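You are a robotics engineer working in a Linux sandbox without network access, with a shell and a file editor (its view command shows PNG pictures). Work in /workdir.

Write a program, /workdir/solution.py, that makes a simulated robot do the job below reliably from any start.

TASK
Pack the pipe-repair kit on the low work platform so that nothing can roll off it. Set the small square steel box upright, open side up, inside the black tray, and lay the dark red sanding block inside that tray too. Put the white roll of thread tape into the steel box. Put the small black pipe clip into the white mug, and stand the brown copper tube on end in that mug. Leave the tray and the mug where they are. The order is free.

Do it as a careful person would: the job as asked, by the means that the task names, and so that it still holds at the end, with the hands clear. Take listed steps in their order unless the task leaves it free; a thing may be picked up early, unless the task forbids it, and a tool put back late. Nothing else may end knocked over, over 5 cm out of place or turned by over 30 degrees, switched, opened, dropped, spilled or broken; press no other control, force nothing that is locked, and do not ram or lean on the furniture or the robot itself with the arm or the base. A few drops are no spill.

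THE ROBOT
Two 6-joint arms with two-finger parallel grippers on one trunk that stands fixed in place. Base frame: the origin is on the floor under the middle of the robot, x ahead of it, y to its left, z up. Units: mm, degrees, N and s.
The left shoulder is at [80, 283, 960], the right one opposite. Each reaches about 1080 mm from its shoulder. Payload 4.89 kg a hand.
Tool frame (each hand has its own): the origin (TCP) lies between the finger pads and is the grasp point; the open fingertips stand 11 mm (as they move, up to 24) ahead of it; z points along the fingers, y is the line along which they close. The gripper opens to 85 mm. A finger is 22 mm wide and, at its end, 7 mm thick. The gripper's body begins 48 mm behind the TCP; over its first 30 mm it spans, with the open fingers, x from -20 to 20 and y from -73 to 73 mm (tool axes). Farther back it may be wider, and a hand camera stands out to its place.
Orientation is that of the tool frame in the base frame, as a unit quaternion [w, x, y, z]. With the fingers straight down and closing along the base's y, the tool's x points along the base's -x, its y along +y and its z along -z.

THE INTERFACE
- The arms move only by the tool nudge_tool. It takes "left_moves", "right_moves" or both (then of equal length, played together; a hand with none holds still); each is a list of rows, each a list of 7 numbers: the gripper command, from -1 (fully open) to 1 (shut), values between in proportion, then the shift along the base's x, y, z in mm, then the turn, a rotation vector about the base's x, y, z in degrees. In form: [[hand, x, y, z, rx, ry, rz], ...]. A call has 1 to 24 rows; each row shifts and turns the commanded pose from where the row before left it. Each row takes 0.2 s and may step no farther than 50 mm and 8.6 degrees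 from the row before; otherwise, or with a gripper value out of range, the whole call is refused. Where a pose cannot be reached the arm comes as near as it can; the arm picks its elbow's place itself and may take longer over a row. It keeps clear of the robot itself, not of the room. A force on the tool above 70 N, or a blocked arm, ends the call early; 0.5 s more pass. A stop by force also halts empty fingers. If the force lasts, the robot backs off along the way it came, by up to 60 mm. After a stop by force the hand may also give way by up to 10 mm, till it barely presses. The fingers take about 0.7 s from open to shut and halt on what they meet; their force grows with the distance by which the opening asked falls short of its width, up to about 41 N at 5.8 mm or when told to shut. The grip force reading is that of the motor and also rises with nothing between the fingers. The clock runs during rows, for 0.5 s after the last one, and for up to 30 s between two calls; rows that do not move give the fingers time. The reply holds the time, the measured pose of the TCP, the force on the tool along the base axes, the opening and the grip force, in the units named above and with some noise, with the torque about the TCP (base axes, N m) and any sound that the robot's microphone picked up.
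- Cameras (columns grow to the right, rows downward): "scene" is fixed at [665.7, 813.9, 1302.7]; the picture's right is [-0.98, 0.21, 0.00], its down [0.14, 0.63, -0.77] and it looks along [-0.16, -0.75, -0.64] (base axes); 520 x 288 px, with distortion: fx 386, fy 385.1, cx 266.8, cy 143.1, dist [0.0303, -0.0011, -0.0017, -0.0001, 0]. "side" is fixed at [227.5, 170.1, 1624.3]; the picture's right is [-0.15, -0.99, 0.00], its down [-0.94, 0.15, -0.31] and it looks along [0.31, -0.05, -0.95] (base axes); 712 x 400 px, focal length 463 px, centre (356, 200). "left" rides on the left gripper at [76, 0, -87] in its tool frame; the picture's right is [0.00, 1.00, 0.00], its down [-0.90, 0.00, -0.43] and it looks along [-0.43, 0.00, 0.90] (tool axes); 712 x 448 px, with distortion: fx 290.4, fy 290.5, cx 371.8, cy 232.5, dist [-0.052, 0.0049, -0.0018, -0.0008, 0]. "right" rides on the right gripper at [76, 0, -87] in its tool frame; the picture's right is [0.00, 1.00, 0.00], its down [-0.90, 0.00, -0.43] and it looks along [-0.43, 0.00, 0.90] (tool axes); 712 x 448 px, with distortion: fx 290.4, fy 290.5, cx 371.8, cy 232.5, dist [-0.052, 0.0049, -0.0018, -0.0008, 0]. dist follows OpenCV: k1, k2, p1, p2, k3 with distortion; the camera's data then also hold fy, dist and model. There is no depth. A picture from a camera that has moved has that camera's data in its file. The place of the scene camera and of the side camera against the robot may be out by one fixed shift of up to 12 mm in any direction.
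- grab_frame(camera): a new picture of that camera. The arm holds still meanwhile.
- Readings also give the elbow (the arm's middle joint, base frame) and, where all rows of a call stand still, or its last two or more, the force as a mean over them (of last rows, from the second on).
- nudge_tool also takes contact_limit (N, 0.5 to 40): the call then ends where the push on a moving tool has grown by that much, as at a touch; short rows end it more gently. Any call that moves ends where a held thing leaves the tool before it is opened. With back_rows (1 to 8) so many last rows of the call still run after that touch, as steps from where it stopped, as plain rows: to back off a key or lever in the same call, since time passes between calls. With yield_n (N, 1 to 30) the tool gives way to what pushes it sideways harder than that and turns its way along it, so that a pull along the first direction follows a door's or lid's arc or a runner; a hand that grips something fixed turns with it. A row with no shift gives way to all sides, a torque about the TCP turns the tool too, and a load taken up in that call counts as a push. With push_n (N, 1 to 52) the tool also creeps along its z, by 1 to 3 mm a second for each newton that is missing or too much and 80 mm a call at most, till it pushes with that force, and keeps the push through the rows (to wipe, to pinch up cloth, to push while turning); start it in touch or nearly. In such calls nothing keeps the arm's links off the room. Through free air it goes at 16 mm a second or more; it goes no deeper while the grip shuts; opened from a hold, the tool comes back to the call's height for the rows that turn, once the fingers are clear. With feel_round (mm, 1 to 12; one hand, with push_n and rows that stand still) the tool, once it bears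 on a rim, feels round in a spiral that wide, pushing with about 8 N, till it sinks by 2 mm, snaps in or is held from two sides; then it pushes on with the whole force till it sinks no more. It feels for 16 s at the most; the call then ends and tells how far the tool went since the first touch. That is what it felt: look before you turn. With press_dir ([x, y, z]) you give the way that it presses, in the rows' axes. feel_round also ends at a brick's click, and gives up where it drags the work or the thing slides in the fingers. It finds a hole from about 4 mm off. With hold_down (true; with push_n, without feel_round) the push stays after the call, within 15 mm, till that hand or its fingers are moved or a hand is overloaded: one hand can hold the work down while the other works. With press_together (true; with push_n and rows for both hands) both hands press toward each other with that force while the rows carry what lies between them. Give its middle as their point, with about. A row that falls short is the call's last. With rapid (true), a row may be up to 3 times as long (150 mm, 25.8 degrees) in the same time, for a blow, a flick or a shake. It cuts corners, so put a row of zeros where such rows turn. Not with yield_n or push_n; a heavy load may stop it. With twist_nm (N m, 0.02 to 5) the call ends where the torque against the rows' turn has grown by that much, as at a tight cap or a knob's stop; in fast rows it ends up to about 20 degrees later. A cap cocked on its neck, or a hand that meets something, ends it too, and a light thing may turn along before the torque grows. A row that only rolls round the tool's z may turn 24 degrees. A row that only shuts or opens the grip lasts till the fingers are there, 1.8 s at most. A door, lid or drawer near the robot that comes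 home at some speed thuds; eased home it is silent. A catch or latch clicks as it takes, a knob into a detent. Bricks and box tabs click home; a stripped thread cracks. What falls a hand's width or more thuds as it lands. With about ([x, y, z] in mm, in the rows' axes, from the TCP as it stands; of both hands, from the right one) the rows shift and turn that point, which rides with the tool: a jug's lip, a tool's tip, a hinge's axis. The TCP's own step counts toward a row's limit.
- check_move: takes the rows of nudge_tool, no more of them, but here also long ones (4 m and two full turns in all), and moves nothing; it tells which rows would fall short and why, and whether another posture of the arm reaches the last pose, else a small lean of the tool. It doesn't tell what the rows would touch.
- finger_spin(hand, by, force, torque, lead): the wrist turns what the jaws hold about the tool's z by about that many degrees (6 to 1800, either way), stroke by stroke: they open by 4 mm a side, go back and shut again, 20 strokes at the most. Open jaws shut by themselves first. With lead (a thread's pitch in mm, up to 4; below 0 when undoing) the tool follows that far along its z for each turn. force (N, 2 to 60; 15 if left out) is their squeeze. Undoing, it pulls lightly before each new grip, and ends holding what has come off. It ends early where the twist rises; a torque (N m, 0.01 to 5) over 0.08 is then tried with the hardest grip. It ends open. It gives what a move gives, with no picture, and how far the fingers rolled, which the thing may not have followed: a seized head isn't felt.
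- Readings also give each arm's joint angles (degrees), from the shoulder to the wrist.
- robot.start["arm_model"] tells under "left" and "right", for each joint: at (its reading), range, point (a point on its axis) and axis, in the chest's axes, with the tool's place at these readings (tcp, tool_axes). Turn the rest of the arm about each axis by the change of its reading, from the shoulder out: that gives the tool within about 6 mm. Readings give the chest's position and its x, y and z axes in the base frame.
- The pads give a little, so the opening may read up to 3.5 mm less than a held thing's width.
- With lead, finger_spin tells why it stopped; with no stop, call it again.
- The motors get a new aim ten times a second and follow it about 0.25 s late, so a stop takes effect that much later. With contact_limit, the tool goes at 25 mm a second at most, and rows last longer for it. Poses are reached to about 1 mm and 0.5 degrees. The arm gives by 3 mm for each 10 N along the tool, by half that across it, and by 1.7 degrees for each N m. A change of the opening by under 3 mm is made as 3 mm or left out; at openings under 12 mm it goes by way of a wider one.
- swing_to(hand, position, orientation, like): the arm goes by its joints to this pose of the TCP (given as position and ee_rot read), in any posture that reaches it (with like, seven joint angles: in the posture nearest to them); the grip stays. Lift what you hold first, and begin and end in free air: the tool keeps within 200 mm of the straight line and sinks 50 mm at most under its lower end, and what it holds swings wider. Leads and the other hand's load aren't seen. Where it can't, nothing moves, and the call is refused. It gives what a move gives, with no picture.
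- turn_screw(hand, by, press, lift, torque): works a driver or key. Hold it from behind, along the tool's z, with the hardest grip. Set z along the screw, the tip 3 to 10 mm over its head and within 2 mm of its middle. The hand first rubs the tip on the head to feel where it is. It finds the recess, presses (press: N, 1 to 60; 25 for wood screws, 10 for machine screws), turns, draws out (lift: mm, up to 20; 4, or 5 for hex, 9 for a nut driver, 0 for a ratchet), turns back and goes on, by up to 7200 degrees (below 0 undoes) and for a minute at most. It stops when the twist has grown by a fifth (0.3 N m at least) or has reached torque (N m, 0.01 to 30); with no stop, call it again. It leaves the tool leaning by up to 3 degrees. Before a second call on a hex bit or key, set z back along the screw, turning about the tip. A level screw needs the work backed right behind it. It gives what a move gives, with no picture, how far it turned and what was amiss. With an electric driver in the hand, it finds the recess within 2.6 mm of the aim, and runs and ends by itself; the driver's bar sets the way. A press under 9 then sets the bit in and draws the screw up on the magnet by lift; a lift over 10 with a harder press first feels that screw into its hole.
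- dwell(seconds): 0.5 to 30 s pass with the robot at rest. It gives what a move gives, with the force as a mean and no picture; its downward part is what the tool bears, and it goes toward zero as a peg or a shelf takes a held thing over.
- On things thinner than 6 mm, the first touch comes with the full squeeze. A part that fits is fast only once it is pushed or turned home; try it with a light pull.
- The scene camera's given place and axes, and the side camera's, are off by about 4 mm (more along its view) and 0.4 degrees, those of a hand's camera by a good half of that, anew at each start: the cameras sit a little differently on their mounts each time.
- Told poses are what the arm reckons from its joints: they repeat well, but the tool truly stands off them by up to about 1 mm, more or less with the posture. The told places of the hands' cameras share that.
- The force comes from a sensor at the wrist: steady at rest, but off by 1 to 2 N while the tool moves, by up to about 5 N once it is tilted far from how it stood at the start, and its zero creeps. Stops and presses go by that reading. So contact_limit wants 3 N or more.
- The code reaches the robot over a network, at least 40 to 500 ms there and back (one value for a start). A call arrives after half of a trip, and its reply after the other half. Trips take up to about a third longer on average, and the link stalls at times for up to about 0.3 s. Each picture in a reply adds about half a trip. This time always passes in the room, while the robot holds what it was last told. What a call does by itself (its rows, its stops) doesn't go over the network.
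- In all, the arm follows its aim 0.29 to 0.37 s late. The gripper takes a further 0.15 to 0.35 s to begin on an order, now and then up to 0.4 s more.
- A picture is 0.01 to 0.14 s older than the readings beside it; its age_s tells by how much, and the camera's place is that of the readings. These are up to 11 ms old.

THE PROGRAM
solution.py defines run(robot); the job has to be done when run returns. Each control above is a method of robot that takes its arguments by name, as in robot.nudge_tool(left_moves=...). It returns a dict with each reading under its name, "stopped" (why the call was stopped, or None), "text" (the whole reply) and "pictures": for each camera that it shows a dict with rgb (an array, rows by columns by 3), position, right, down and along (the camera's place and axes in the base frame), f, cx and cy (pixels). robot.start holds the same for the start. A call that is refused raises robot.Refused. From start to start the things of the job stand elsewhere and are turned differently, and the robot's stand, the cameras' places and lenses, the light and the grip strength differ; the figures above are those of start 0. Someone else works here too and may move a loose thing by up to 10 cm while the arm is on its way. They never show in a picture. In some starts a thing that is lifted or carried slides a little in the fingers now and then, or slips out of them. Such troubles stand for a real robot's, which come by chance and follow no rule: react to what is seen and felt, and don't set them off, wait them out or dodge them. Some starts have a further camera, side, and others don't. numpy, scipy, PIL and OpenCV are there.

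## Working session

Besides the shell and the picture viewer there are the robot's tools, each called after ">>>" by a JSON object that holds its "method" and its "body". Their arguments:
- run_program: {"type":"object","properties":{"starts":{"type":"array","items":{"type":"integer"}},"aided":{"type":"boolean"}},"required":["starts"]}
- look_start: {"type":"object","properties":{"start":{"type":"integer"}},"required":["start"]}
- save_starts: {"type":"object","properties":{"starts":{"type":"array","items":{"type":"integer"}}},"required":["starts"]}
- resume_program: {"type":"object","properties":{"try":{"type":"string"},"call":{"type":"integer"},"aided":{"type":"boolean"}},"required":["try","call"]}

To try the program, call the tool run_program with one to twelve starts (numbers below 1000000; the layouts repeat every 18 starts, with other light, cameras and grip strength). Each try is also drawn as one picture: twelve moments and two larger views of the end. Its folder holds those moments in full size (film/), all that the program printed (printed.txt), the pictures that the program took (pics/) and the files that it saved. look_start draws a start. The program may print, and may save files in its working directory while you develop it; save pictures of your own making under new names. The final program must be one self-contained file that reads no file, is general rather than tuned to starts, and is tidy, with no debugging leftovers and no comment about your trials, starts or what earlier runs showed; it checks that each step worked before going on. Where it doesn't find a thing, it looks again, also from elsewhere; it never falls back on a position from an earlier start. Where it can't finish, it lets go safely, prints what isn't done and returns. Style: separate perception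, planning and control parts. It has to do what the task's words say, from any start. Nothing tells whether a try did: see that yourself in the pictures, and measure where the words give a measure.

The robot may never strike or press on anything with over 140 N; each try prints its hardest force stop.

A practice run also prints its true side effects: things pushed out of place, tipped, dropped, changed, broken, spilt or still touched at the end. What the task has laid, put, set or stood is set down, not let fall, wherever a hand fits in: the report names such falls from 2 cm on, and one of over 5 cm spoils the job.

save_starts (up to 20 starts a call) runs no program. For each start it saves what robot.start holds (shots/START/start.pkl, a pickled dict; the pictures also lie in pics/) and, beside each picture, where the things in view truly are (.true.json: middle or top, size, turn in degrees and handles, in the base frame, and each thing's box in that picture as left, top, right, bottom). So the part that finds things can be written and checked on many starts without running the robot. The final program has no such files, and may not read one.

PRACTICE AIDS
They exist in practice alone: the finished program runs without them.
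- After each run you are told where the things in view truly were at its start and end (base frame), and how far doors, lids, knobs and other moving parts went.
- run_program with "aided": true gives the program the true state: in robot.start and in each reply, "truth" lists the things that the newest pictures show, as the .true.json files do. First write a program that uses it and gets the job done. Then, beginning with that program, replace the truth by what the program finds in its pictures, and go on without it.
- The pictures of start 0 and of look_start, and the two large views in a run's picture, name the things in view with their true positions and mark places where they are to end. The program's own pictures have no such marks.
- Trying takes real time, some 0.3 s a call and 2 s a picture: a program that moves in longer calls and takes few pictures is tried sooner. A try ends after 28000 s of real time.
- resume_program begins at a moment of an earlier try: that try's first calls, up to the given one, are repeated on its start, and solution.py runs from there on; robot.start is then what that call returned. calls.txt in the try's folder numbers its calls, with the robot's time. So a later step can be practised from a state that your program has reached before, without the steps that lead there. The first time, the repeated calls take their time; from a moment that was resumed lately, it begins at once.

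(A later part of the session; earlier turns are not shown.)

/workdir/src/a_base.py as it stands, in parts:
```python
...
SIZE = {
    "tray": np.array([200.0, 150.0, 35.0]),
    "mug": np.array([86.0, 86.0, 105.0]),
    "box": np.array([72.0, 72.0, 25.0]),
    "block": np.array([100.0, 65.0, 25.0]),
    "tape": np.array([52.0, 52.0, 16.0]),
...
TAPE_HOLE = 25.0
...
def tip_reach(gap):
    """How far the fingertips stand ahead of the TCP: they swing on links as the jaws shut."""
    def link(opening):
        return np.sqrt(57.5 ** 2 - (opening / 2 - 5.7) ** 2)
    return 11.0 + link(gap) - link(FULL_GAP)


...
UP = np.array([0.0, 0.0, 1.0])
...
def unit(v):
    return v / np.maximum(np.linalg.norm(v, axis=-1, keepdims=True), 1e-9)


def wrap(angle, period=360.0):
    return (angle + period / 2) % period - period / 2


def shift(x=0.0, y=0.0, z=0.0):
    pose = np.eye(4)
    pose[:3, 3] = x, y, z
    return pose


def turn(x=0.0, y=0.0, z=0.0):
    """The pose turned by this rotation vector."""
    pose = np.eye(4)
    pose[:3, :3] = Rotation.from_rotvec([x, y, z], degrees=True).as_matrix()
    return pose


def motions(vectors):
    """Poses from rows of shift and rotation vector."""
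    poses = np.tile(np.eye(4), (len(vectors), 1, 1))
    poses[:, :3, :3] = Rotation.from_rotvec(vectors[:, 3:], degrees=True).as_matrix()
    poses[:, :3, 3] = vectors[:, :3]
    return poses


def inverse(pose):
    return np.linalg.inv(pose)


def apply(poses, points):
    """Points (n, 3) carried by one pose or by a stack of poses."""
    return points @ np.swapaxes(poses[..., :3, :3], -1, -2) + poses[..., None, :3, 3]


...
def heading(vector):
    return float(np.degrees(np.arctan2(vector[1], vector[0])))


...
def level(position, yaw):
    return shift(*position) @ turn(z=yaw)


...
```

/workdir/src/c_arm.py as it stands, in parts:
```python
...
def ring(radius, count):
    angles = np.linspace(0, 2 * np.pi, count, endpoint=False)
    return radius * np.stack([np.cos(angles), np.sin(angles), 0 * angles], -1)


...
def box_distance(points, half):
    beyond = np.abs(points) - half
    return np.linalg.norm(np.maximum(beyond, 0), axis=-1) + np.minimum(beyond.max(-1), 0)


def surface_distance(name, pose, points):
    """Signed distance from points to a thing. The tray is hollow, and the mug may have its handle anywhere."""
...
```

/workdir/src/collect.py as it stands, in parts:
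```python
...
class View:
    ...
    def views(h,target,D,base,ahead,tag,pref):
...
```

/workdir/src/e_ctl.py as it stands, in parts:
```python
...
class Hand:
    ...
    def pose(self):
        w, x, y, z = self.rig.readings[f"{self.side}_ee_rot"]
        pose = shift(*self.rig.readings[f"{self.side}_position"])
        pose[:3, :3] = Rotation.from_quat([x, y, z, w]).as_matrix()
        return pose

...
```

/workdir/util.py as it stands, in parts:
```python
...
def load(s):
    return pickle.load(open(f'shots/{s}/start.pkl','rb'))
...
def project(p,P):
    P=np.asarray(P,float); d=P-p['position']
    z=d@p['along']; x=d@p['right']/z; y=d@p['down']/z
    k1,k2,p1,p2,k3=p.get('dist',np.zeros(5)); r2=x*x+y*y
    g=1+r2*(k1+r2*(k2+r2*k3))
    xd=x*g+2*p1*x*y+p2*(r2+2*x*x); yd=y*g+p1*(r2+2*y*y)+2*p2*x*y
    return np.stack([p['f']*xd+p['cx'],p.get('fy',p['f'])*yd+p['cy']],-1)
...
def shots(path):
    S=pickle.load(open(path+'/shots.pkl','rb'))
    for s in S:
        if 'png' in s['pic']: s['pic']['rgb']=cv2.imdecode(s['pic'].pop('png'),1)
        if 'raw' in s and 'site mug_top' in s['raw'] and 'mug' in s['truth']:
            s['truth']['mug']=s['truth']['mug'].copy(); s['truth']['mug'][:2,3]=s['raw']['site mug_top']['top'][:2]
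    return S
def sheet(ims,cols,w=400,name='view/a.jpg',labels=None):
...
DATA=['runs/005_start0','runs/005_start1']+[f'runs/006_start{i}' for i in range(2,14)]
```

```bash
cd /workdir && cat > src/b_perc.py <<'EOF'
# ======================================================================================
# Perception: pictures
# ======================================================================================

def blur(image, sigma):
    return cv2.GaussianBlur(image, (0, 0), sigma)


def ramp(values, low, high):
    return np.clip((values - low) / (high - low), 0, 1)


def slopes(image):
    return cv2.Sobel(image, cv2.CV_32F, 1, 0, scale=1 / 8), cv2.Sobel(image, cv2.CV_32F, 0, 1, scale=1 / 8)


def sample(image, pixels, how=cv2.INTER_LINEAR):
    """The image's values at a two-dimensional array of (column, row) places; zero outside it."""
    pixels = np.clip(pixels, -9, 9999).astype(np.float32)
    return cv2.remap(image, pixels, None, how)


def thin_edges(tones, faint):
    """Edges one pixel wide, each as the cosine and sine of twice its normal's angle."""
    gx, gy = (np.atleast_3d(g) for g in slopes(tones))
    cos, sin = (gx * gx - gy * gy).sum(-1), 2 * (gx * gy).sum(-1)
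    power = np.hypot(cos, sin) + 1e-9
    angle = np.arctan2(sin, cos) / 2
    normal = np.dstack([np.cos(angle), np.sin(angle)])
    places = np.dstack(np.meshgrid(np.arange(power.shape[1]), np.arange(power.shape[0])))
    step = normal / np.abs(normal).max(-1, keepdims=True)
    crest = (power >= sample(power, places + step)) & (power > sample(power, places - step))
    weight = crest * np.linalg.norm(step, axis=-1) / (power + faint ** 2)
    return np.dstack([cos * weight, sin * weight]).astype(np.float32)


def likeness(name, tones):
    """How much each pixel looks like a thing, from its tones against those of the platform."""
    light, red, yellow = np.moveaxis(tones, -1, 0)
    warm = red + yellow
    if name == "block":
        return ramp(red - yellow, 0.15, 0.5)
    if name == "tube":
        return ramp(warm, 0.1, 0.5) * ramp(-light, 0.2, 0.9) * ramp(yellow - red, -0.5, -0.3)
    if name == "tape":
        return ramp(-yellow, 0.04, 0.17) * ramp(light, -0.7, 0.0)
    if name == "box":
        return ramp(-warm, 0.0, 0.18) * ramp(light, -1.5, -0.9) * ramp(-light, -0.3, 0.1)
    if name == "mug":
        return ramp(-warm, -0.15, 0.1) * ramp(light, -1.2, 0.0)
    return ramp(-light, 0.3, 1.0) * ramp(-warm, -0.4, -0.1)


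class View:
    """One picture of a hand's camera, with the parts masked that the hand itself hides."""

    def __init__(self, picture, tool, gap, mount, load=None):
        self.tool, self.gap = tool, gap
        self.axes = np.array([picture["right"], picture["down"], picture["along"]], float)
        self.eye = np.array(picture["position"], float) + tool[:3, :3] @ mount
        self.focal = np.array([picture["f"], picture.get("fy", picture["f"])])
        self.centre = np.array([picture["cx"], picture["cy"]])
        self.distortion = np.array(picture.get("dist", np.zeros(5)), float)
        log = np.log(blur(picture["rgb"].astype(np.float32), 0.8) + 8)
        self.tones = np.dstack([log.mean(-1), log[..., 0] - log[..., 1], log[..., 1] - log[..., 2]])
        self.edges = thin_edges(self.tones * np.float32([1, 1.5, 1.5]), 0.035)
        self.white = None
        self.beside_fingers = self._free_of(finger_parts(gap))
        self.beside_load = self.beside_fingers * self._free_of([load_corners(load)] if load else [])
        self.load = load
        self._fields = {}

    def _free_of(self, parts):
        free = np.ones(self.tones.shape[:2], np.uint8)
        for corners in parts:
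            pixels = self.project(apply(self.tool, corners))
            pixels = pixels[pixels[:, 0] > -999]
            if len(pixels) > 2:
                cv2.fillConvexPoly(free, cv2.convexHull(pixels.astype(np.int32)), 0)
        return cv2.erode(free, np.ones((9, 9), np.uint8), borderValue=0).astype(np.float32)

    def free(self, name=None):
        """Where the named thing can be seen."""
        return self.beside_fingers if self.load and self.load.name == name else self.beside_load

    def project(self, points):
        """The pixels of points; those far outside the field of view come out at -9999."""
        local = (points - self.eye) @ self.axes.T
        depth = np.maximum(local[..., 2], 1e-3)
        x, y = local[..., 0] / depth, local[..., 1] / depth
        r2 = np.minimum(x * x + y * y, 9.0)
        k1, k2, p1, p2, k3 = self.distortion
        gain = 1 + r2 * (k1 + r2 * (k2 + r2 * k3))
        bent = np.stack([x * gain + 2 * p1 * x * y + p2 * (r2 + 2 * x * x),
                         y * gain + 2 * p2 * x * y + p1 * (r2 + 2 * y * y)], -1)
        return np.where((r2 < 6.0)[..., None], bent * self.focal + self.centre, -9999.0)

    def balance(self, platform, fallback):
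        """Take the lit platform's tones as the measure for all others."""
        pixels = self.project(platform.grid(8.0, -15.0))
        seen = sample(self.tones, pixels)[sample(self.beside_load, pixels) > 0.99]
        self.white = fallback
        if len(seen) > 150 or fallback is None:
            seen = seen if len(seen) > 20 else self.tones[self.beside_load > 0]
            low, high = np.percentile(seen[:, 0], [60, 92])
            self.white = np.median(seen[(seen[:, 0] >= low) & (seen[:, 0] <= high)], axis=0)
        return self.white

    def likeness(self, name):
        return likeness(name, self.tones - self.white).astype(np.float32)

    def field(self, name, sigma):
        """Edges and slopes of a thing's likeness, blurred, and scaled to one on a clean outline."""
        if (name, sigma) not in self._fields:
            layers = np.dstack([self.edges, *slopes(self.likeness(name))]) * self.free(name)[..., None]
            self._fields[name, sigma] = blur(layers, sigma) * np.float32(2.5 * sigma)
        return self._fields[name, sigma]


def finger_parts(gap):
    """Corners of convex parts, in the tool frame, that cover the gripper as its camera sees it."""
    tip, inner = tip_reach(gap), gap / 2
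    parts = [np.array([(x, y, z) for x in (-20, 22) for y in (-45, 45) for z in (-50, -60)], float)]
    for side in (-1, 1):
        pad = [(x, y, z) for x in (-11, 11) for y in (inner, inner + 8) for z in (tip, tip - 38)]
        link = [(x, y, z) for x in (-14, 15) for y, z in
                ((inner + 3, tip - 38), (inner + 14, tip - 17), (inner + 33, tip - 48), (inner + 2, tip - 55))]
        crank = [(x, y, z) for x in (-14, 20) for y, z in
                 ((inner + 2, tip - 48), (inner + 33, tip - 48), (72, -66), (10, -66))]
        parts += [np.array(part, float) * [1, side, 1] for part in (pad, link, crank)]
    return parts


def load_corners(load):
    """Corners of a box round the thing in the hand, with room for it to have slid."""
    half = SIZE[load.name] / 2 + 4
    along = np.linspace(-1, 1, 9)
    return apply(load.in_tool, np.array(list(itertools.product(along, (-1, 1), (-1, 1)))) * half)


def calibrate_mount(views):
    """The error of a camera's told place, in the tool frame, from where it shows the open fingertips."""
    inner = views[0].gap / 2
    run = np.linspace(0, 1, 12)[:, None]
    segments = [((-11, inner, -24), (-11, inner, 4), (0, -1, 0)),
                ((-6, inner, 11), (6, inner, 11), (0, -1, 0)),
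                ((FINGER_CORNER[0], inner + 1.5, FINGER_CORNER[1]), (FINGER_CORNER[0], inner + 6, FINGER_CORNER[1]), (1, 0, 0)),
                ((11, inner + FINGER_BACK, -2), (11, inner + FINGER_BACK, 5), (0, 1, 0))]
    points = np.concatenate([(a + run * np.subtract(b, a)) * [1, side, 1] for a, b, _ in segments for side in (-1, 1)])
    tangents = np.concatenate([np.tile(unit(np.subtract(b, a)) * [1, side, 1], (len(run), 1))
                               for a, b, _ in segments for side in (-1, 1)])
    outward = np.concatenate([np.tile(np.multiply(out, [1, side, 1]), (len(run), 1))
                              for _, _, out in segments for side in (-1, 1)])
    view = views[0]
    normals = image_normals(view, view.tool, points, tangents, outward)
    bright = np.mean([np.exp(v.tones[..., 0]) for v in views], axis=0).astype(np.float32)

    def score(offsets, sigma):
        field = np.dstack(slopes(blur(np.log(bright), sigma) + blur(bright, sigma) / bright.mean()))
        pixels = view.project(apply(view.tool, points - offsets[:, None, :]))
        return (sample(field, pixels) * normals).sum(-1).mean(-1)

    return search(score, np.full(3, 3.0), (4.0, 1.0))[0]

FINGER_CORNER=(9.9,9.9); FINGER_BACK=7.5

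def search(score, spread, stages, rounds=5, count=240):
    """Maximise score(offsets, stage) round zero by the cross-entropy method, from coarse stages to fine."""
    random = np.random.default_rng(0)
    best, covariance = np.zeros(len(spread)), np.diag(spread ** 2)
    for stage in stages:
        for _ in range(rounds):
            offsets = random.multivariate_normal(best, covariance, count, method="eigh")
            offsets[0] = best
            scores = score(offsets, stage)
            order = np.argsort(-scores)
            best, top = offsets[order[0]], scores[order[0]]
            deviations = offsets[order[:count // 8]] - best
            covariance = 0.8 * deviations.T @ deviations / len(deviations) + 0.05 * covariance
        covariance = covariance + np.diag(spread ** 2) / 50
    return best, float(top)


# ======================================================================================
# Perception: outlines of the things, and fitting them to pictures
# ======================================================================================

Outline = namedtuple("Outline", "points tangents outward edge_weight border_weight")

CLIP_SHAPE = [(-13, -12.5), (13, -12.5), (12, 12), (10, 12), (10, -7.5), (-10, -7.5), (-10, 12), (-12, 12)]


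def footprint(name):
    """The corners, anticlockwise, of the loops that bound a thing seen from above; holes run clockwise."""
    half = SIZE[name] / 2
    if name == "clip":
        return [np.c_[CLIP_SHAPE, np.zeros(len(CLIP_SHAPE))]]
    if name == "tape":
        return [ring(half[0], 40), ring(TAPE_HOLE / 2, 20)[::-1]]
    if name == "mug":
        return [ring(half[0], 60)]
    return [np.array([(-1, -1, 0), (1, -1, 0), (1, 1, 0), (-1, 1, 0)]) * half]


def loop_points(corners, spacing):
    """Points, tangents and outward normals along a closed loop."""
    points, tangents = [], []
    for a, b in zip(corners, np.roll(corners, -1, axis=0)):
        count = max(int(round(np.linalg.norm(b - a) / spacing)), 1)
        points += [a + (b - a) * (i + 0.5) / count for i in range(count)]
        tangents += [unit(b - a)] * count
    return np.array(points), np.array(tangents), np.cross(tangents, UP)


def outline(name, pose, eye):
    """The edges of a thing, in its own frame, that are seen from the eye, and which of them border it."""
    eye = apply(inverse(pose), eye[None])[0]
    half = SIZE[name] / 2
    if name == "tube":
        points, tangents, walls = (np.roll(v, 1, axis=1) for v in loop_points(ring(half[1], 24), 99.0))
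        axis, reach = np.array([1.0, 0.0, 0.0]), half[0]
    else:
        spacing = max(2.0, half[0] / 12)
        points, tangents, walls = map(np.concatenate, zip(*(loop_points(c, spacing) for c in footprint(name))))
        axis, reach = UP, half[2]
    parts = []
    for end in (1, -1):
        at = points + end * reach * axis
        cap_seen = end * (eye @ axis) > reach
        wall_seen = ((eye - at) * walls).sum(-1) > 0
        keep = wall_seen | cap_seen
        if name == "mug":
            keep &= end > 0
        if name == "tape" and not cap_seen:
            keep &= (points * walls).sum(-1) > 0
        border = wall_seen != cap_seen
        outward = walls + end * axis
        parts.append((at[keep], tangents[keep], outward[keep], np.full(keep.sum(), 1.0 if cap_seen else 0.7), border[keep] * 1.0))
    if name == "tube":
        lateral = eye * [0, 1, 1]
        towards = min(half[1] / np.linalg.norm(lateral), 0.99)
        for side in (1, -1):
            normal = towards * unit(lateral) + side * np.sqrt(1 - towards ** 2) * np.cross(axis, unit(lateral))
            at = np.linspace(-0.97, 0.97, 30)[:, None] * reach * axis + half[1] * normal
            parts.append((at, np.tile(axis, (30, 1)), np.tile(normal, (30, 1)), np.ones(30), np.ones(30)))
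    return Outline(*map(np.concatenate, zip(*parts)))


def image_normals(view, pose, points, tangents, outward):
    """The outward normals of edges as they lie in a picture."""
    here = view.project(apply(pose, points))
    along = unit(view.project(apply(pose, points + 0.5 * tangents)) - here)
    normals = along[:, ::-1] * [1, -1]
    away = view.project(apply(pose, points + 0.5 * outward)) - here
    return normals * np.where((normals * away).sum(-1) < 0, -1, 1)[:, None]


Match = namedtuple("Match", "pose score seen")
COLOUR_WEIGHT = {"block": 1.5, "tube": 1.0, "tape": 0.7, "box": 0.5, "mug": 0.0, "tray": 0.7, "clip": 1.0}


class Matcher:
    """Scores poses of a thing, all near one pose, by how well its outline lies on a picture's edges."""

    def __init__(self, name, pose, view, softness, hidden_by=None):
        shape = outline(name, pose, view.eye)
        places = apply(pose, shape.points)
        seen = sample(view.free(name), view.project(places)[None])[0] > 0.99
        for other, other_pose in (hidden_by or {}).items():
            seen &= ~hidden(places, view.eye, other, other_pose)
        nx, ny = image_normals(view, pose, shape.points, shape.tangents, shape.outward)[seen].T
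        edge, border = shape.edge_weight[seen], shape.border_weight[seen] * COLOUR_WEIGHT[name]
        self.weights = np.stack([edge * (nx * nx - ny * ny), edge * 2 * nx * ny, -border * nx, -border * ny], -1)
        self.total = edge.sum() + border.sum()
        self.view, self.points, self.seen = view, shape.points[seen], seen.mean()
        scale = view.focal[0] / np.linalg.norm(pose[:3, 3] - view.eye)
        self.field = view.field(name, float(np.clip(np.round(softness * scale * 2) / 2, 1.0, 12.0)))

    def __call__(self, poses):
        if not len(self.points):
            return np.zeros(len(poses))
        return (sample(self.field, self.view.project(apply(poses, self.points))) * self.weights).sum((1, 2))


def hidden(points, eye, name, pose):
    """Which points lie behind a thing, seen from the eye."""
    ray = points[:, None] + np.linspace(3, 170, 24)[:, None] * unit(eye - points)[:, None]
    return (surface_distance(name, pose, ray) < 0.5).any(1)


def fit(name, pose, views, spread, axes=np.eye(4), hidden_by=None):
    """Refine a pose. Spread gives the doubt in shift and turn along the given axes; zero holds one fixed."""
    spread = np.array(spread, float)
    pivot = shift(*pose[:3, 3] - axes[:3, 3]) @ axes
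    local = inverse(pivot) @ pose
    matchers = {}

    def score(offsets, softness):
        poses = pivot @ motions(offsets) @ local
        if softness not in matchers:
            matchers[softness] = [Matcher(name, poses[0], view, softness, hidden_by) for view in views]
        return sum(m(poses) for m in matchers[softness]) / max(sum(m.total for m in matchers[softness]), 1.0)

    stages = [s for s in (6.0, 3.0) if s < spread[:3].max() * 1.1] + [1.5, 0.7]
    offset, best = search(score, spread, stages, rounds=4, count=160)
    seen = max(m.seen for m in matchers[stages[-1]])
    return Match((pivot @ motions(offset[None]) @ local)[0], best, seen)


# ======================================================================================
# Perception: the platform, and searching it for things
# ======================================================================================

class Patch:
    """A level rectangle in the room."""

    def __init__(self, pose, length, width):
        self.pose, self.half = pose, np.array([length, width]) / 2

    @property
    def z(self):
        return float(self.pose[2, 3])

    def grid(self, cell, margin=0.0, above=0.0):
        x, y = np.meshgrid(*(np.arange(-h - margin, h + margin, cell) for h in self.half))
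        return apply(self.pose, np.dstack([x, y, np.full_like(x, above)]))

    def inset(self, points):
        """How far inside its edge points lie."""
        return -box_distance(apply(inverse(self.pose), np.atleast_2d(points))[:, :2], self.half)


def agreement(views, points, cell):
    """How alike the pictures' textures are where they show these points: high where a surface is there."""
    textures = []
    for view in views:
        pixels = view.project(points)
        light = sample(blur(view.tones[..., 0], cell / 3.5), pixels)
        free = cv2.erode(sample(view.free(), pixels), np.ones((5, 5), np.uint8))
        texture = (light - blur(light, 2.0)) * free
        textures.append((texture / np.sqrt(blur(texture ** 2, 3.0) + 0.03 ** 2), free))
    pairs = list(itertools.combinations(textures, 2))
    total = sum(blur(a * b, 3.0) for (a, _), (b, _) in pairs)
    return total / np.maximum(sum(a * b for (_, a), (_, b) in pairs), 1.0)


def find_platform(views):
    """The work platform: the level plane in front of the robot on which the pictures agree most widely."""
    room = Patch(level((680, 0, 0), 0), 900, 1400)

    def area(z, cell):
        return ramp(agreement(views, room.grid(cell, above=z), cell), 0.3, 0.7).sum()

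    z = max(np.arange(380, 760, 6.0), key=lambda z: area(z, 6.0))
    z = max(np.arange(z - 6, z + 6.1, 1.0), key=lambda z: area(z, 3.0))
    points = room.grid(3.0, above=z)
    flat = ndimage.binary_opening(blur(agreement(views, points, 3.0), 1.5) > 0.5, np.ones((9, 9)))
    labels, count = ndimage.label(ndimage.binary_dilation(flat, iterations=8))
    if not count:
        return None
    sizes = ndimage.sum(flat, labels, range(1, count + 1))
    flat &= np.isin(labels, 1 + np.flatnonzero(sizes > 0.25 * sizes.max()))
    centre, (length, width), yaw = cv2.minAreaRect(points[flat][:, :2].astype(np.float32))
    if length < width:
        length, width, yaw = width, length, yaw + 90
    return Patch(level((*centre, z), wrap(yaw - 90, 180) + 90), length, width) if width > 150 else None


def templates(name, yaw, cell):
    """Kernels for a thing seen from above: its colour against its surroundings, and its top edges."""
    half = SIZE[name] / 2
    radius = int((np.hypot(*half[:2]) + 14) / cell)
    loops = footprint("tape" if name == "tape" else "mug" if name == "mug" else name)
    inside = np.zeros((2 * radius + 1,) * 2, np.uint8)
    corners = [apply(turn(z=yaw), loop) for loop in loops]
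    cv2.fillPoly(inside, [np.round((c[:, :2] / cell + radius) * 16).astype(np.int32) for c in corners], 1, shift=4)
    if name == "clip":
        inside = cv2.dilate(inside, np.ones((3, 3), np.uint8))
    away = ndimage.distance_transform_edt(1 - inside) * cell
    around = (away > 3) & (away < 12)
    colour = inside / inside.sum() - around / around.sum()
    edges = np.zeros(inside.shape + (2,))
    points, _, normals = map(np.concatenate, zip(*(loop_points(c, cell / 2) for c in corners)))
    columns, rows = np.round(points[:, :2] / cell + radius).astype(int).T
    nx, ny = normals[:, 0], normals[:, 1]
    np.add.at(edges, (rows, columns), np.stack([nx * nx - ny * ny, 2 * nx * ny], -1) / len(points))
    return np.dstack([colour * COLOUR_WEIGHT[name], edges]).astype(np.float32)


YAW_STEPS = {"tray": range(0, 180, 5), "block": range(0, 180, 10), "box": range(0, 90, 6),
             "tube": range(0, 180, 3), "clip": range(0, 360, 20), "tape": [0], "mug": [0]}


def candidates(name, views, area, count):
    """The likeliest poses of a thing that lies on this level patch, best first."""
    cell = 1.5 if name in ("clip", "tape") else 2.0
    height = SIZE[name][2]
    points = area.grid(cell, SIZE[name][0] / 2 + 10, height / 2 if name in ("tube", "clip") else height)
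    layers, cover = 0.0, 0.0
    for view in views:
        pixels = view.project(points)
        sight = unit(view.eye - points)[..., 2]
        weight = (cv2.erode(sample(view.free(), pixels), np.ones((3, 3), np.uint8)) * sight ** 4).astype(np.float32)
        edges = thin_edges(sample(view.tones, pixels) * np.float32([1, 1.5, 1.5]), 0.05)
        layers = layers + np.dstack([sample(view.likeness(name), pixels), blur(edges, 1.2) * 3]) * weight[..., None]
        cover = cover + weight
    layers = (layers / (cover[..., None] + 0.02)).astype(np.float32)
    maps = np.array([sum(cv2.filter2D(layers[..., i], -1, kernel[..., i], borderType=cv2.BORDER_CONSTANT) for i in range(3))
                     for kernel in (templates(name, yaw, cell) for yaw in YAW_STEPS[name])])
    best = maps.max(0)
    best[area.inset(points.reshape(-1, 3)).reshape(best.shape) < 0] = -9
    found = []
    for _ in range(count):
        row, column = np.unravel_index(best.argmax(), best.shape)
        yaw = YAW_STEPS[name][maps[:, row, column].argmax()] + heading(area.pose[:3, 0])
        found.append((level((*points[row, column, :2], area.z + height / 2), yaw), float(best[row, column])))
        cv2.circle(best, (int(column), int(row)), int(max(SIZE[name][1] / 2, 20) / cell), -9, -1)
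    return found


EOF
cat > pdev.py <<'EOF'
from util import *
import time,sys
for f in ('a_base','b_perc','c_arm'): exec(open(f'src/{f}.py').read())
np.set_printoptions(precision=2,suppress=True,linewidth=200)
def mk(s,mount=np.zeros(3)):
    v=View(s['pic'],s['tool'],s['gap'],mount,s.get('load')); v.rgb=s['pic']['rgb']; return v
def draw(v,name,pose,col=(0,255,0),im=None):
    im=v.rgb.copy() if im is None else im
    o=outline(name,pose,v.eye)
    for q in v.project(apply(pose,o.points)): cv2.circle(im,(int(round(q[0])),int(round(q[1]))),0,col,-1)
    return im
def crop(v,im,pose,mm):
    q=v.project(pose[:3,3][None])[0]; r=int(mm*v.focal[0]/np.linalg.norm(pose[:3,3]-v.eye))
    return cv2.getRectSubPix(im,(2*r,2*r),(float(q[0]//1)+.5,float(q[1]//1)+.5))
EOF
cat > t3.py <<'EOF'
from pdev import *
out={}
ims=[]
for r in DATA:
    S=shots(r); t=time.time()
    mount={sd:calibrate_mount([mk(s) for s in S if s['side']==sd and s['tag']=='over']) for sd in('left','right')}
    m2={sd:calibrate_mount([mk(s) for s in S if s['side']==sd and s['tag']!='over']) for sd in('left','right')}
    V=[mk(s,mount[s['side']]) for s in S if s['tag']=='over']
    t=time.time(); P=find_platform(V); hp=S[-1]['raw']['hop-up platform']
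    print(r[5:],mount['left'],mount['right'],'d',m2['left']-mount['left'],m2['right']-mount['right'],P.pose[:3,3]-[*hp['centre'][:2],569],P.half*2,round(heading(P.pose[:3,0]),1),round(time.time()-t,1))
    out[r]=(mount,P.pose,P.half)
    if len(ims)<2: ims.append((V[0].rgb*(.5+.5*V[0].free()[...,None])).astype(np.uint8))
pickle.dump(out,open('cal.pkl','wb')); sheet(ims,2,600)
EOF
python3 t3.py
```

```text
005_start0 [-2.33 -1.42  4.67] [-0.14 -1.52 -0.83] d [0.22 0.58 0.05] [-0.12  0.52  0.38] [  4.85 -43.13   0.  ] [626.31 274.72] 119.3 2.8
005_start1 [0.99 1.03 2.42] [-0.7   3.42  0.2 ] d [0.15 0.06 0.66] [-1.33 -0.96  0.37] [  2.59 -16.1    0.  ] [687.53 314.12] 121.1 2.6
006_start2 [ 0.71 -0.35 -0.47] [-1.65 -1.51 -0.4 ] d [0.19 0.   0.92] [-0.97  0.56  0.3 ] [-10.21  10.16   0.  ] [729.28 317.98] 118.7 2.7
006_start3 [-1.92  0.02  1.08] [-2.37  0.86  2.81] d [-0.08 -0.38  0.47] [-0.74  0.01  0.76] [  54.82 -106.53    2.  ] [428.21 306.33] 121.4 2.7
006_start4 [-1.24  0.   -0.02] [ 0.19 -0.48  0.49] d [-0.39 -0.09  0.75] [-0.67  0.18  0.14] [  76.32 -154.25    1.  ] [372.92 301.55] 117.0 3.6
006_start5 [-0.1   0.74  2.8 ] [-1.01 -1.52 -0.82] d [-0.11 -0.19  0.38] [-0.41  0.31  0.49] [  3.14 -13.65   1.  ] [663.37 313.09] 120.8 3.0
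006_start6 [-0.1   1.52  0.79] [ 1.05  0.06 -0.24] d [-1.02  0.13  0.81] [0.18 0.9  0.19] [-6.67  4.44  2.  ] [735.32 316.28] 120.1 3.8
006_start7 [ 0.64 -0.53 -0.42] [-2.82  0.2  -1.08] d [-0.62 -0.38 -0.15] [-0.35  1.04  0.21] [  8.81 -21.51  -1.  ] [650.32 310.24] 121.0 3.6
006_start8 [1.   1.   4.36] [ 0.72 -0.17 -3.  ] d [-0.45  0.4   1.27] [-0.96  0.07  1.18] [ 135.6  -121.54   -4.  ] [373.54 208.07] 80.2 3.1Traceback (most recent call last):
  File "/workdir/t3.py", line 10, in <module>
    print(r[5:],mount['left'],mount['right'],'d',m2['left']-mount['left'],m2['right']-mount['right'],P.pose[:3,3]-[*hp['centre'][:2],569],P.half*2,round(heading(P.pose[:3,0]),1),round(time.time()-t,1))
                                                                                                     ^^^^^^
AttributeError: 'NoneType' object has no attribute 'pose'
```

```bash
cd /workdir && cat > t4.py <<'EOF'
from pdev import *
ims=[]
for r in [DATA[i] for i in (3,8,9)]:
    S=shots(r)
    mount={sd:calibrate_mount([mk(s) for s in S if s['side']==sd and s['tag']=='over']) for sd in('left','right')}
    V=[mk(s,mount[s['side']]) for s in S if s['tag']=='over']
    room = Patch(level((680, 0, 0), 0), 900, 1400)
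    zs=np.arange(380,760,6.); a=np.array([ramp(agreement(V, room.grid(6., above=z), 6.), 0.3, 0.7).sum() for z in zs]); print(zs[np.argsort(-a)[:6]],np.sort(-a)[:6])
    g=room.grid(3.,above=569.)
    ims+=[agreement(V,g,3.).T,agreement(V[:2],g,3.).T,agreement(V[2:],g,3.).T,agreement(V,room.grid(6.,above=569.),6.).T]
sheet(ims,4,400)
EOF
python3 t4.py
```

```text
[572. 566. 578. 584. 560. 590.] [-3662.47 -3222.79 -3069.65 -1894.92 -1837.88 -1134.73]
[566. 572. 560. 578. 554. 584.] [-2958.76 -2599.   -2568.66 -1852.69 -1641.02 -1282.22]
[566. 572. 560. 578. 584. 554.] [-1613.34 -1513.11 -1412.86 -1251.14 -1052.76  -976.67]
```

View /workdir/view/a.jpg

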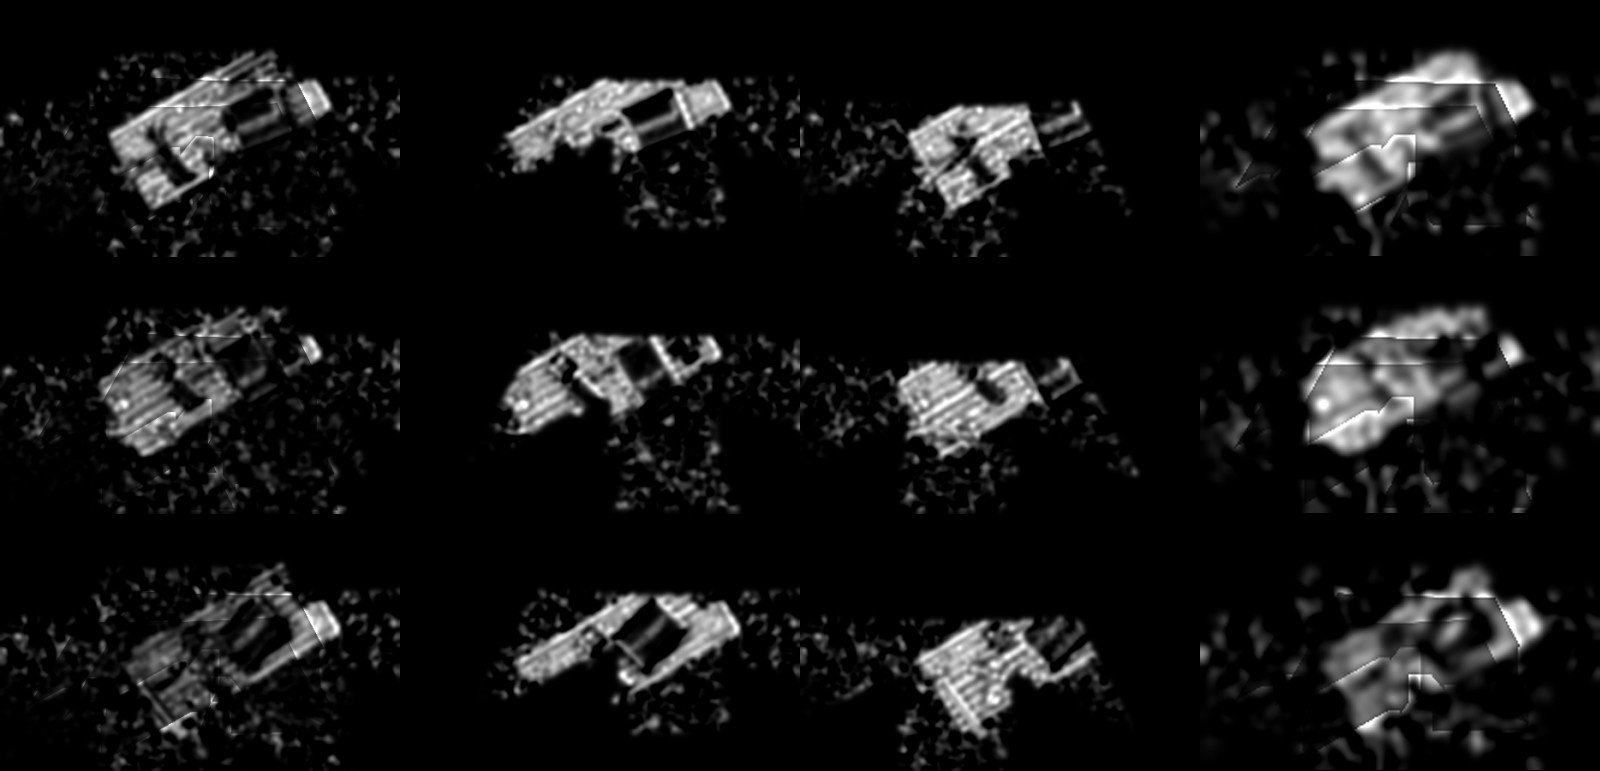

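```bash
cd /workdir; ls -la . src runs; wc -l src/*.py; cat src/a_base.py
```

```text
.:
total 80
drwxr-xr-x  8 agent agent  4096 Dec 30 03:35 .
drwxr-xr-x 22 root  root   4096 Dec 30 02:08 ..
-rw-r--r--  1 agent agent  1946 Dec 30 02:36 devlib.py
-rw-r--r--  1 agent agent   724 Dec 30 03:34 pdev.py
drwxr-xr-x  2 agent agent  4096 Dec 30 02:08 pics
drwxr-xr-x 19 agent agent  4096 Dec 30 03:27 runs
drwxr-xr-x 20 agent agent  4096 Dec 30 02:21 shots
-rw-r--r--  1 agent agent 19564 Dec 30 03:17 solution.py
drwxr-xr-x  2 agent agent  4096 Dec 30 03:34 src
drwxr-xr-x  3 agent agent  4096 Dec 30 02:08 start0
-rw-r--r--  1 agent agent  1066 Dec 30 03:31 t1.py
-rw-r--r--  1 agent agent  1877 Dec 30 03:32 t2.py
-rw-r--r--  1 agent agent   821 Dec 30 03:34 t3.py
-rw-r--r--  1 agent agent   642 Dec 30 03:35 t4.py
-rw-r--r--  1 agent agent  2461 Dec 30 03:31 util.py
drwxr-xr-x  2 agent agent  4096 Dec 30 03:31 view

runs:
total 76
drwxr-xr-x 19 agent agent 4096 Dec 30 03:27 .
drwxr-xr-x  8 agent agent 4096 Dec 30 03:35 ..
drwxr-xr-x  4 agent agent 4096 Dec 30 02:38 002_start0
drwxr-xr-x  4 agent agent 4096 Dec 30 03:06 003_start0
drwxr-xr-x  4 agent agent 4096 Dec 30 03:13 004_start2
drwxr-xr-x  4 agent agent 4096 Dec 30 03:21 005_start0
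drwxr-xr-x  4 agent agent 4096 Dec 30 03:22 005_start1
drwxr-xr-x  4 agent agent 4096 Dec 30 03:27 006_start10
drwxr-xr-x  4 agent agent 4096 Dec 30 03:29 006_start11
drwxr-xr-x  4 agent agent 4096 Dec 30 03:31 006_start12
drwxr-xr-x  4 agent agent 4096 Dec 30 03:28 006_start13
drwxr-xr-x  4 agent agent 4096 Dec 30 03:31 006_start2
drwxr-xr-x  4 agent agent 4096 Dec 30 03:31 006_start3
drwxr-xr-x  4 agent agent 4096 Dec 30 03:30 006_start4
drwxr-xr-x  4 agent agent 4096 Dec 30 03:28 006_start5
drwxr-xr-x  4 agent agent 4096 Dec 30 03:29 006_start6
drwxr-xr-x  4 agent agent 4096 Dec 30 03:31 006_start7
drwxr-xr-x  4 agent agent 4096 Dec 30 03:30 006_start8
drwxr-xr-x  4 agent agent 4096 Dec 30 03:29 006_start9

src:
total 56
drwxr-xr-x 2 agent agent  4096 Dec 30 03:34 .
drwxr-xr-x 8 agent agent  4096 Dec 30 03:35 ..
-rw-r--r-- 1 agent agent  3740 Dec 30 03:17 a_base.py
-rw-r--r-- 1 agent agent 20985 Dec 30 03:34 b_perc.py
-rw-r--r-- 1 agent agent  8895 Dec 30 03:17 c_arm.py
-rw-r--r-- 1 agent agent  3522 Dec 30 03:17 collect.py
-rw-r--r-- 1 agent agent  3407 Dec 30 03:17 e_ctl.py
  124 src/a_base.py
  420 src/b_perc.py
  193 src/c_arm.py
   61 src/collect.py
   82 src/e_ctl.py
  880 total
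"""Pack the pipe-repair kit: box and block into the tray, tape into the box, clip and tube into the mug.

The parts of this file are geometry, perception, planning, control and the job itself.
Lengths are in mm and angles in degrees. Poses are 4 x 4 matrices in the base frame, and the
pose of a thing is that of the middle of its body.
"""
import itertools
from collections import namedtuple

import cv2
import numpy as np
from scipy import ndimage
from scipy.spatial.transform import Rotation

# ======================================================================================
# The kit and the gripper
# ======================================================================================

SIZE = {
    "tray": np.array([200.0, 150.0, 35.0]),
    "mug": np.array([86.0, 86.0, 105.0]),
    "box": np.array([72.0, 72.0, 25.0]),
    "block": np.array([100.0, 65.0, 25.0]),
    "tape": np.array([52.0, 52.0, 16.0]),
    "clip": np.array([28.0, 26.0, 12.0]),
    "tube": np.array([240.0, 27.5, 27.5]),
}
FLOOR = {"tray": 4.0, "box": 3.0, "mug": 6.0}   # thickness of the containers' bottoms
TRAY_WALL = 3.0
TAPE_HOLE = 25.0
MUG_FLOOR_RADIUS = 31.0
MUG_HANDLE_REACH = 83.0

FULL_GAP = 85.0
PAD_WIDTH, PAD_THICKNESS = 22.0, 8.0


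def tip_reach(gap):
    """How far the fingertips stand ahead of the TCP: they swing on links as the jaws shut."""
    def link(opening):
        return np.sqrt(57.5 ** 2 - (opening / 2 - 5.7) ** 2)
    return 11.0 + link(gap) - link(FULL_GAP)


class Trouble(Exception):
    """A step did not go as planned; the scene has to be looked at afresh."""


# ======================================================================================
# Geometry
# ======================================================================================

UP = np.array([0.0, 0.0, 1.0])
FINGERS_DOWN = np.diag([-1.0, 1.0, -1.0, 1.0])


def unit(v):
    return v / np.maximum(np.linalg.norm(v, axis=-1, keepdims=True), 1e-9)


def wrap(angle, period=360.0):
    return (angle + period / 2) % period - period / 2


def shift(x=0.0, y=0.0, z=0.0):
    pose = np.eye(4)
    pose[:3, 3] = x, y, z
    return pose


def turn(x=0.0, y=0.0, z=0.0):
    """The pose turned by this rotation vector."""
    pose = np.eye(4)
    pose[:3, :3] = Rotation.from_rotvec([x, y, z], degrees=True).as_matrix()
    return pose


def motions(vectors):
    """Poses from rows of shift and rotation vector."""
    poses = np.tile(np.eye(4), (len(vectors), 1, 1))
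    poses[:, :3, :3] = Rotation.from_rotvec(vectors[:, 3:], degrees=True).as_matrix()
    poses[:, :3, 3] = vectors[:, :3]
    return poses


def inverse(pose):
    return np.linalg.inv(pose)


def apply(poses, points):
    """Points (n, 3) carried by one pose or by a stack of poses."""
    return points @ np.swapaxes(poses[..., :3, :3], -1, -2) + poses[..., None, :3, 3]


def rotation_between(a, b):
    return Rotation.from_matrix(b[:3, :3] @ a[:3, :3].T).as_rotvec(degrees=True)


def distance(a, b):
    return float(np.linalg.norm(a[:3, 3] - b[:3, 3]))


def heading(vector):
    return float(np.degrees(np.arctan2(vector[1], vector[0])))


def angle_between(a, b):
    return float(np.degrees(np.arccos(np.clip(unit(a) @ unit(b), -1.0, 1.0))))


def level(position, yaw):
    return shift(*position) @ turn(z=yaw)


def half_height(name, pose):
    """How far a thing reaches above and below its middle."""
    if name == "tube":
        slope = abs(pose[2, 0])
        return (slope * SIZE[name][0] + np.sqrt(max(1 - slope ** 2, 0.0)) * SIZE[name][1]) / 2
    if name in ("tape", "mug"):
        slope = abs(pose[2, 2])
        return (slope * SIZE[name][2] + np.sqrt(max(1 - slope ** 2, 0.0)) * SIZE[name][0]) / 2
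    return float(np.abs(pose[2, :3]) @ SIZE[name] / 2)
```

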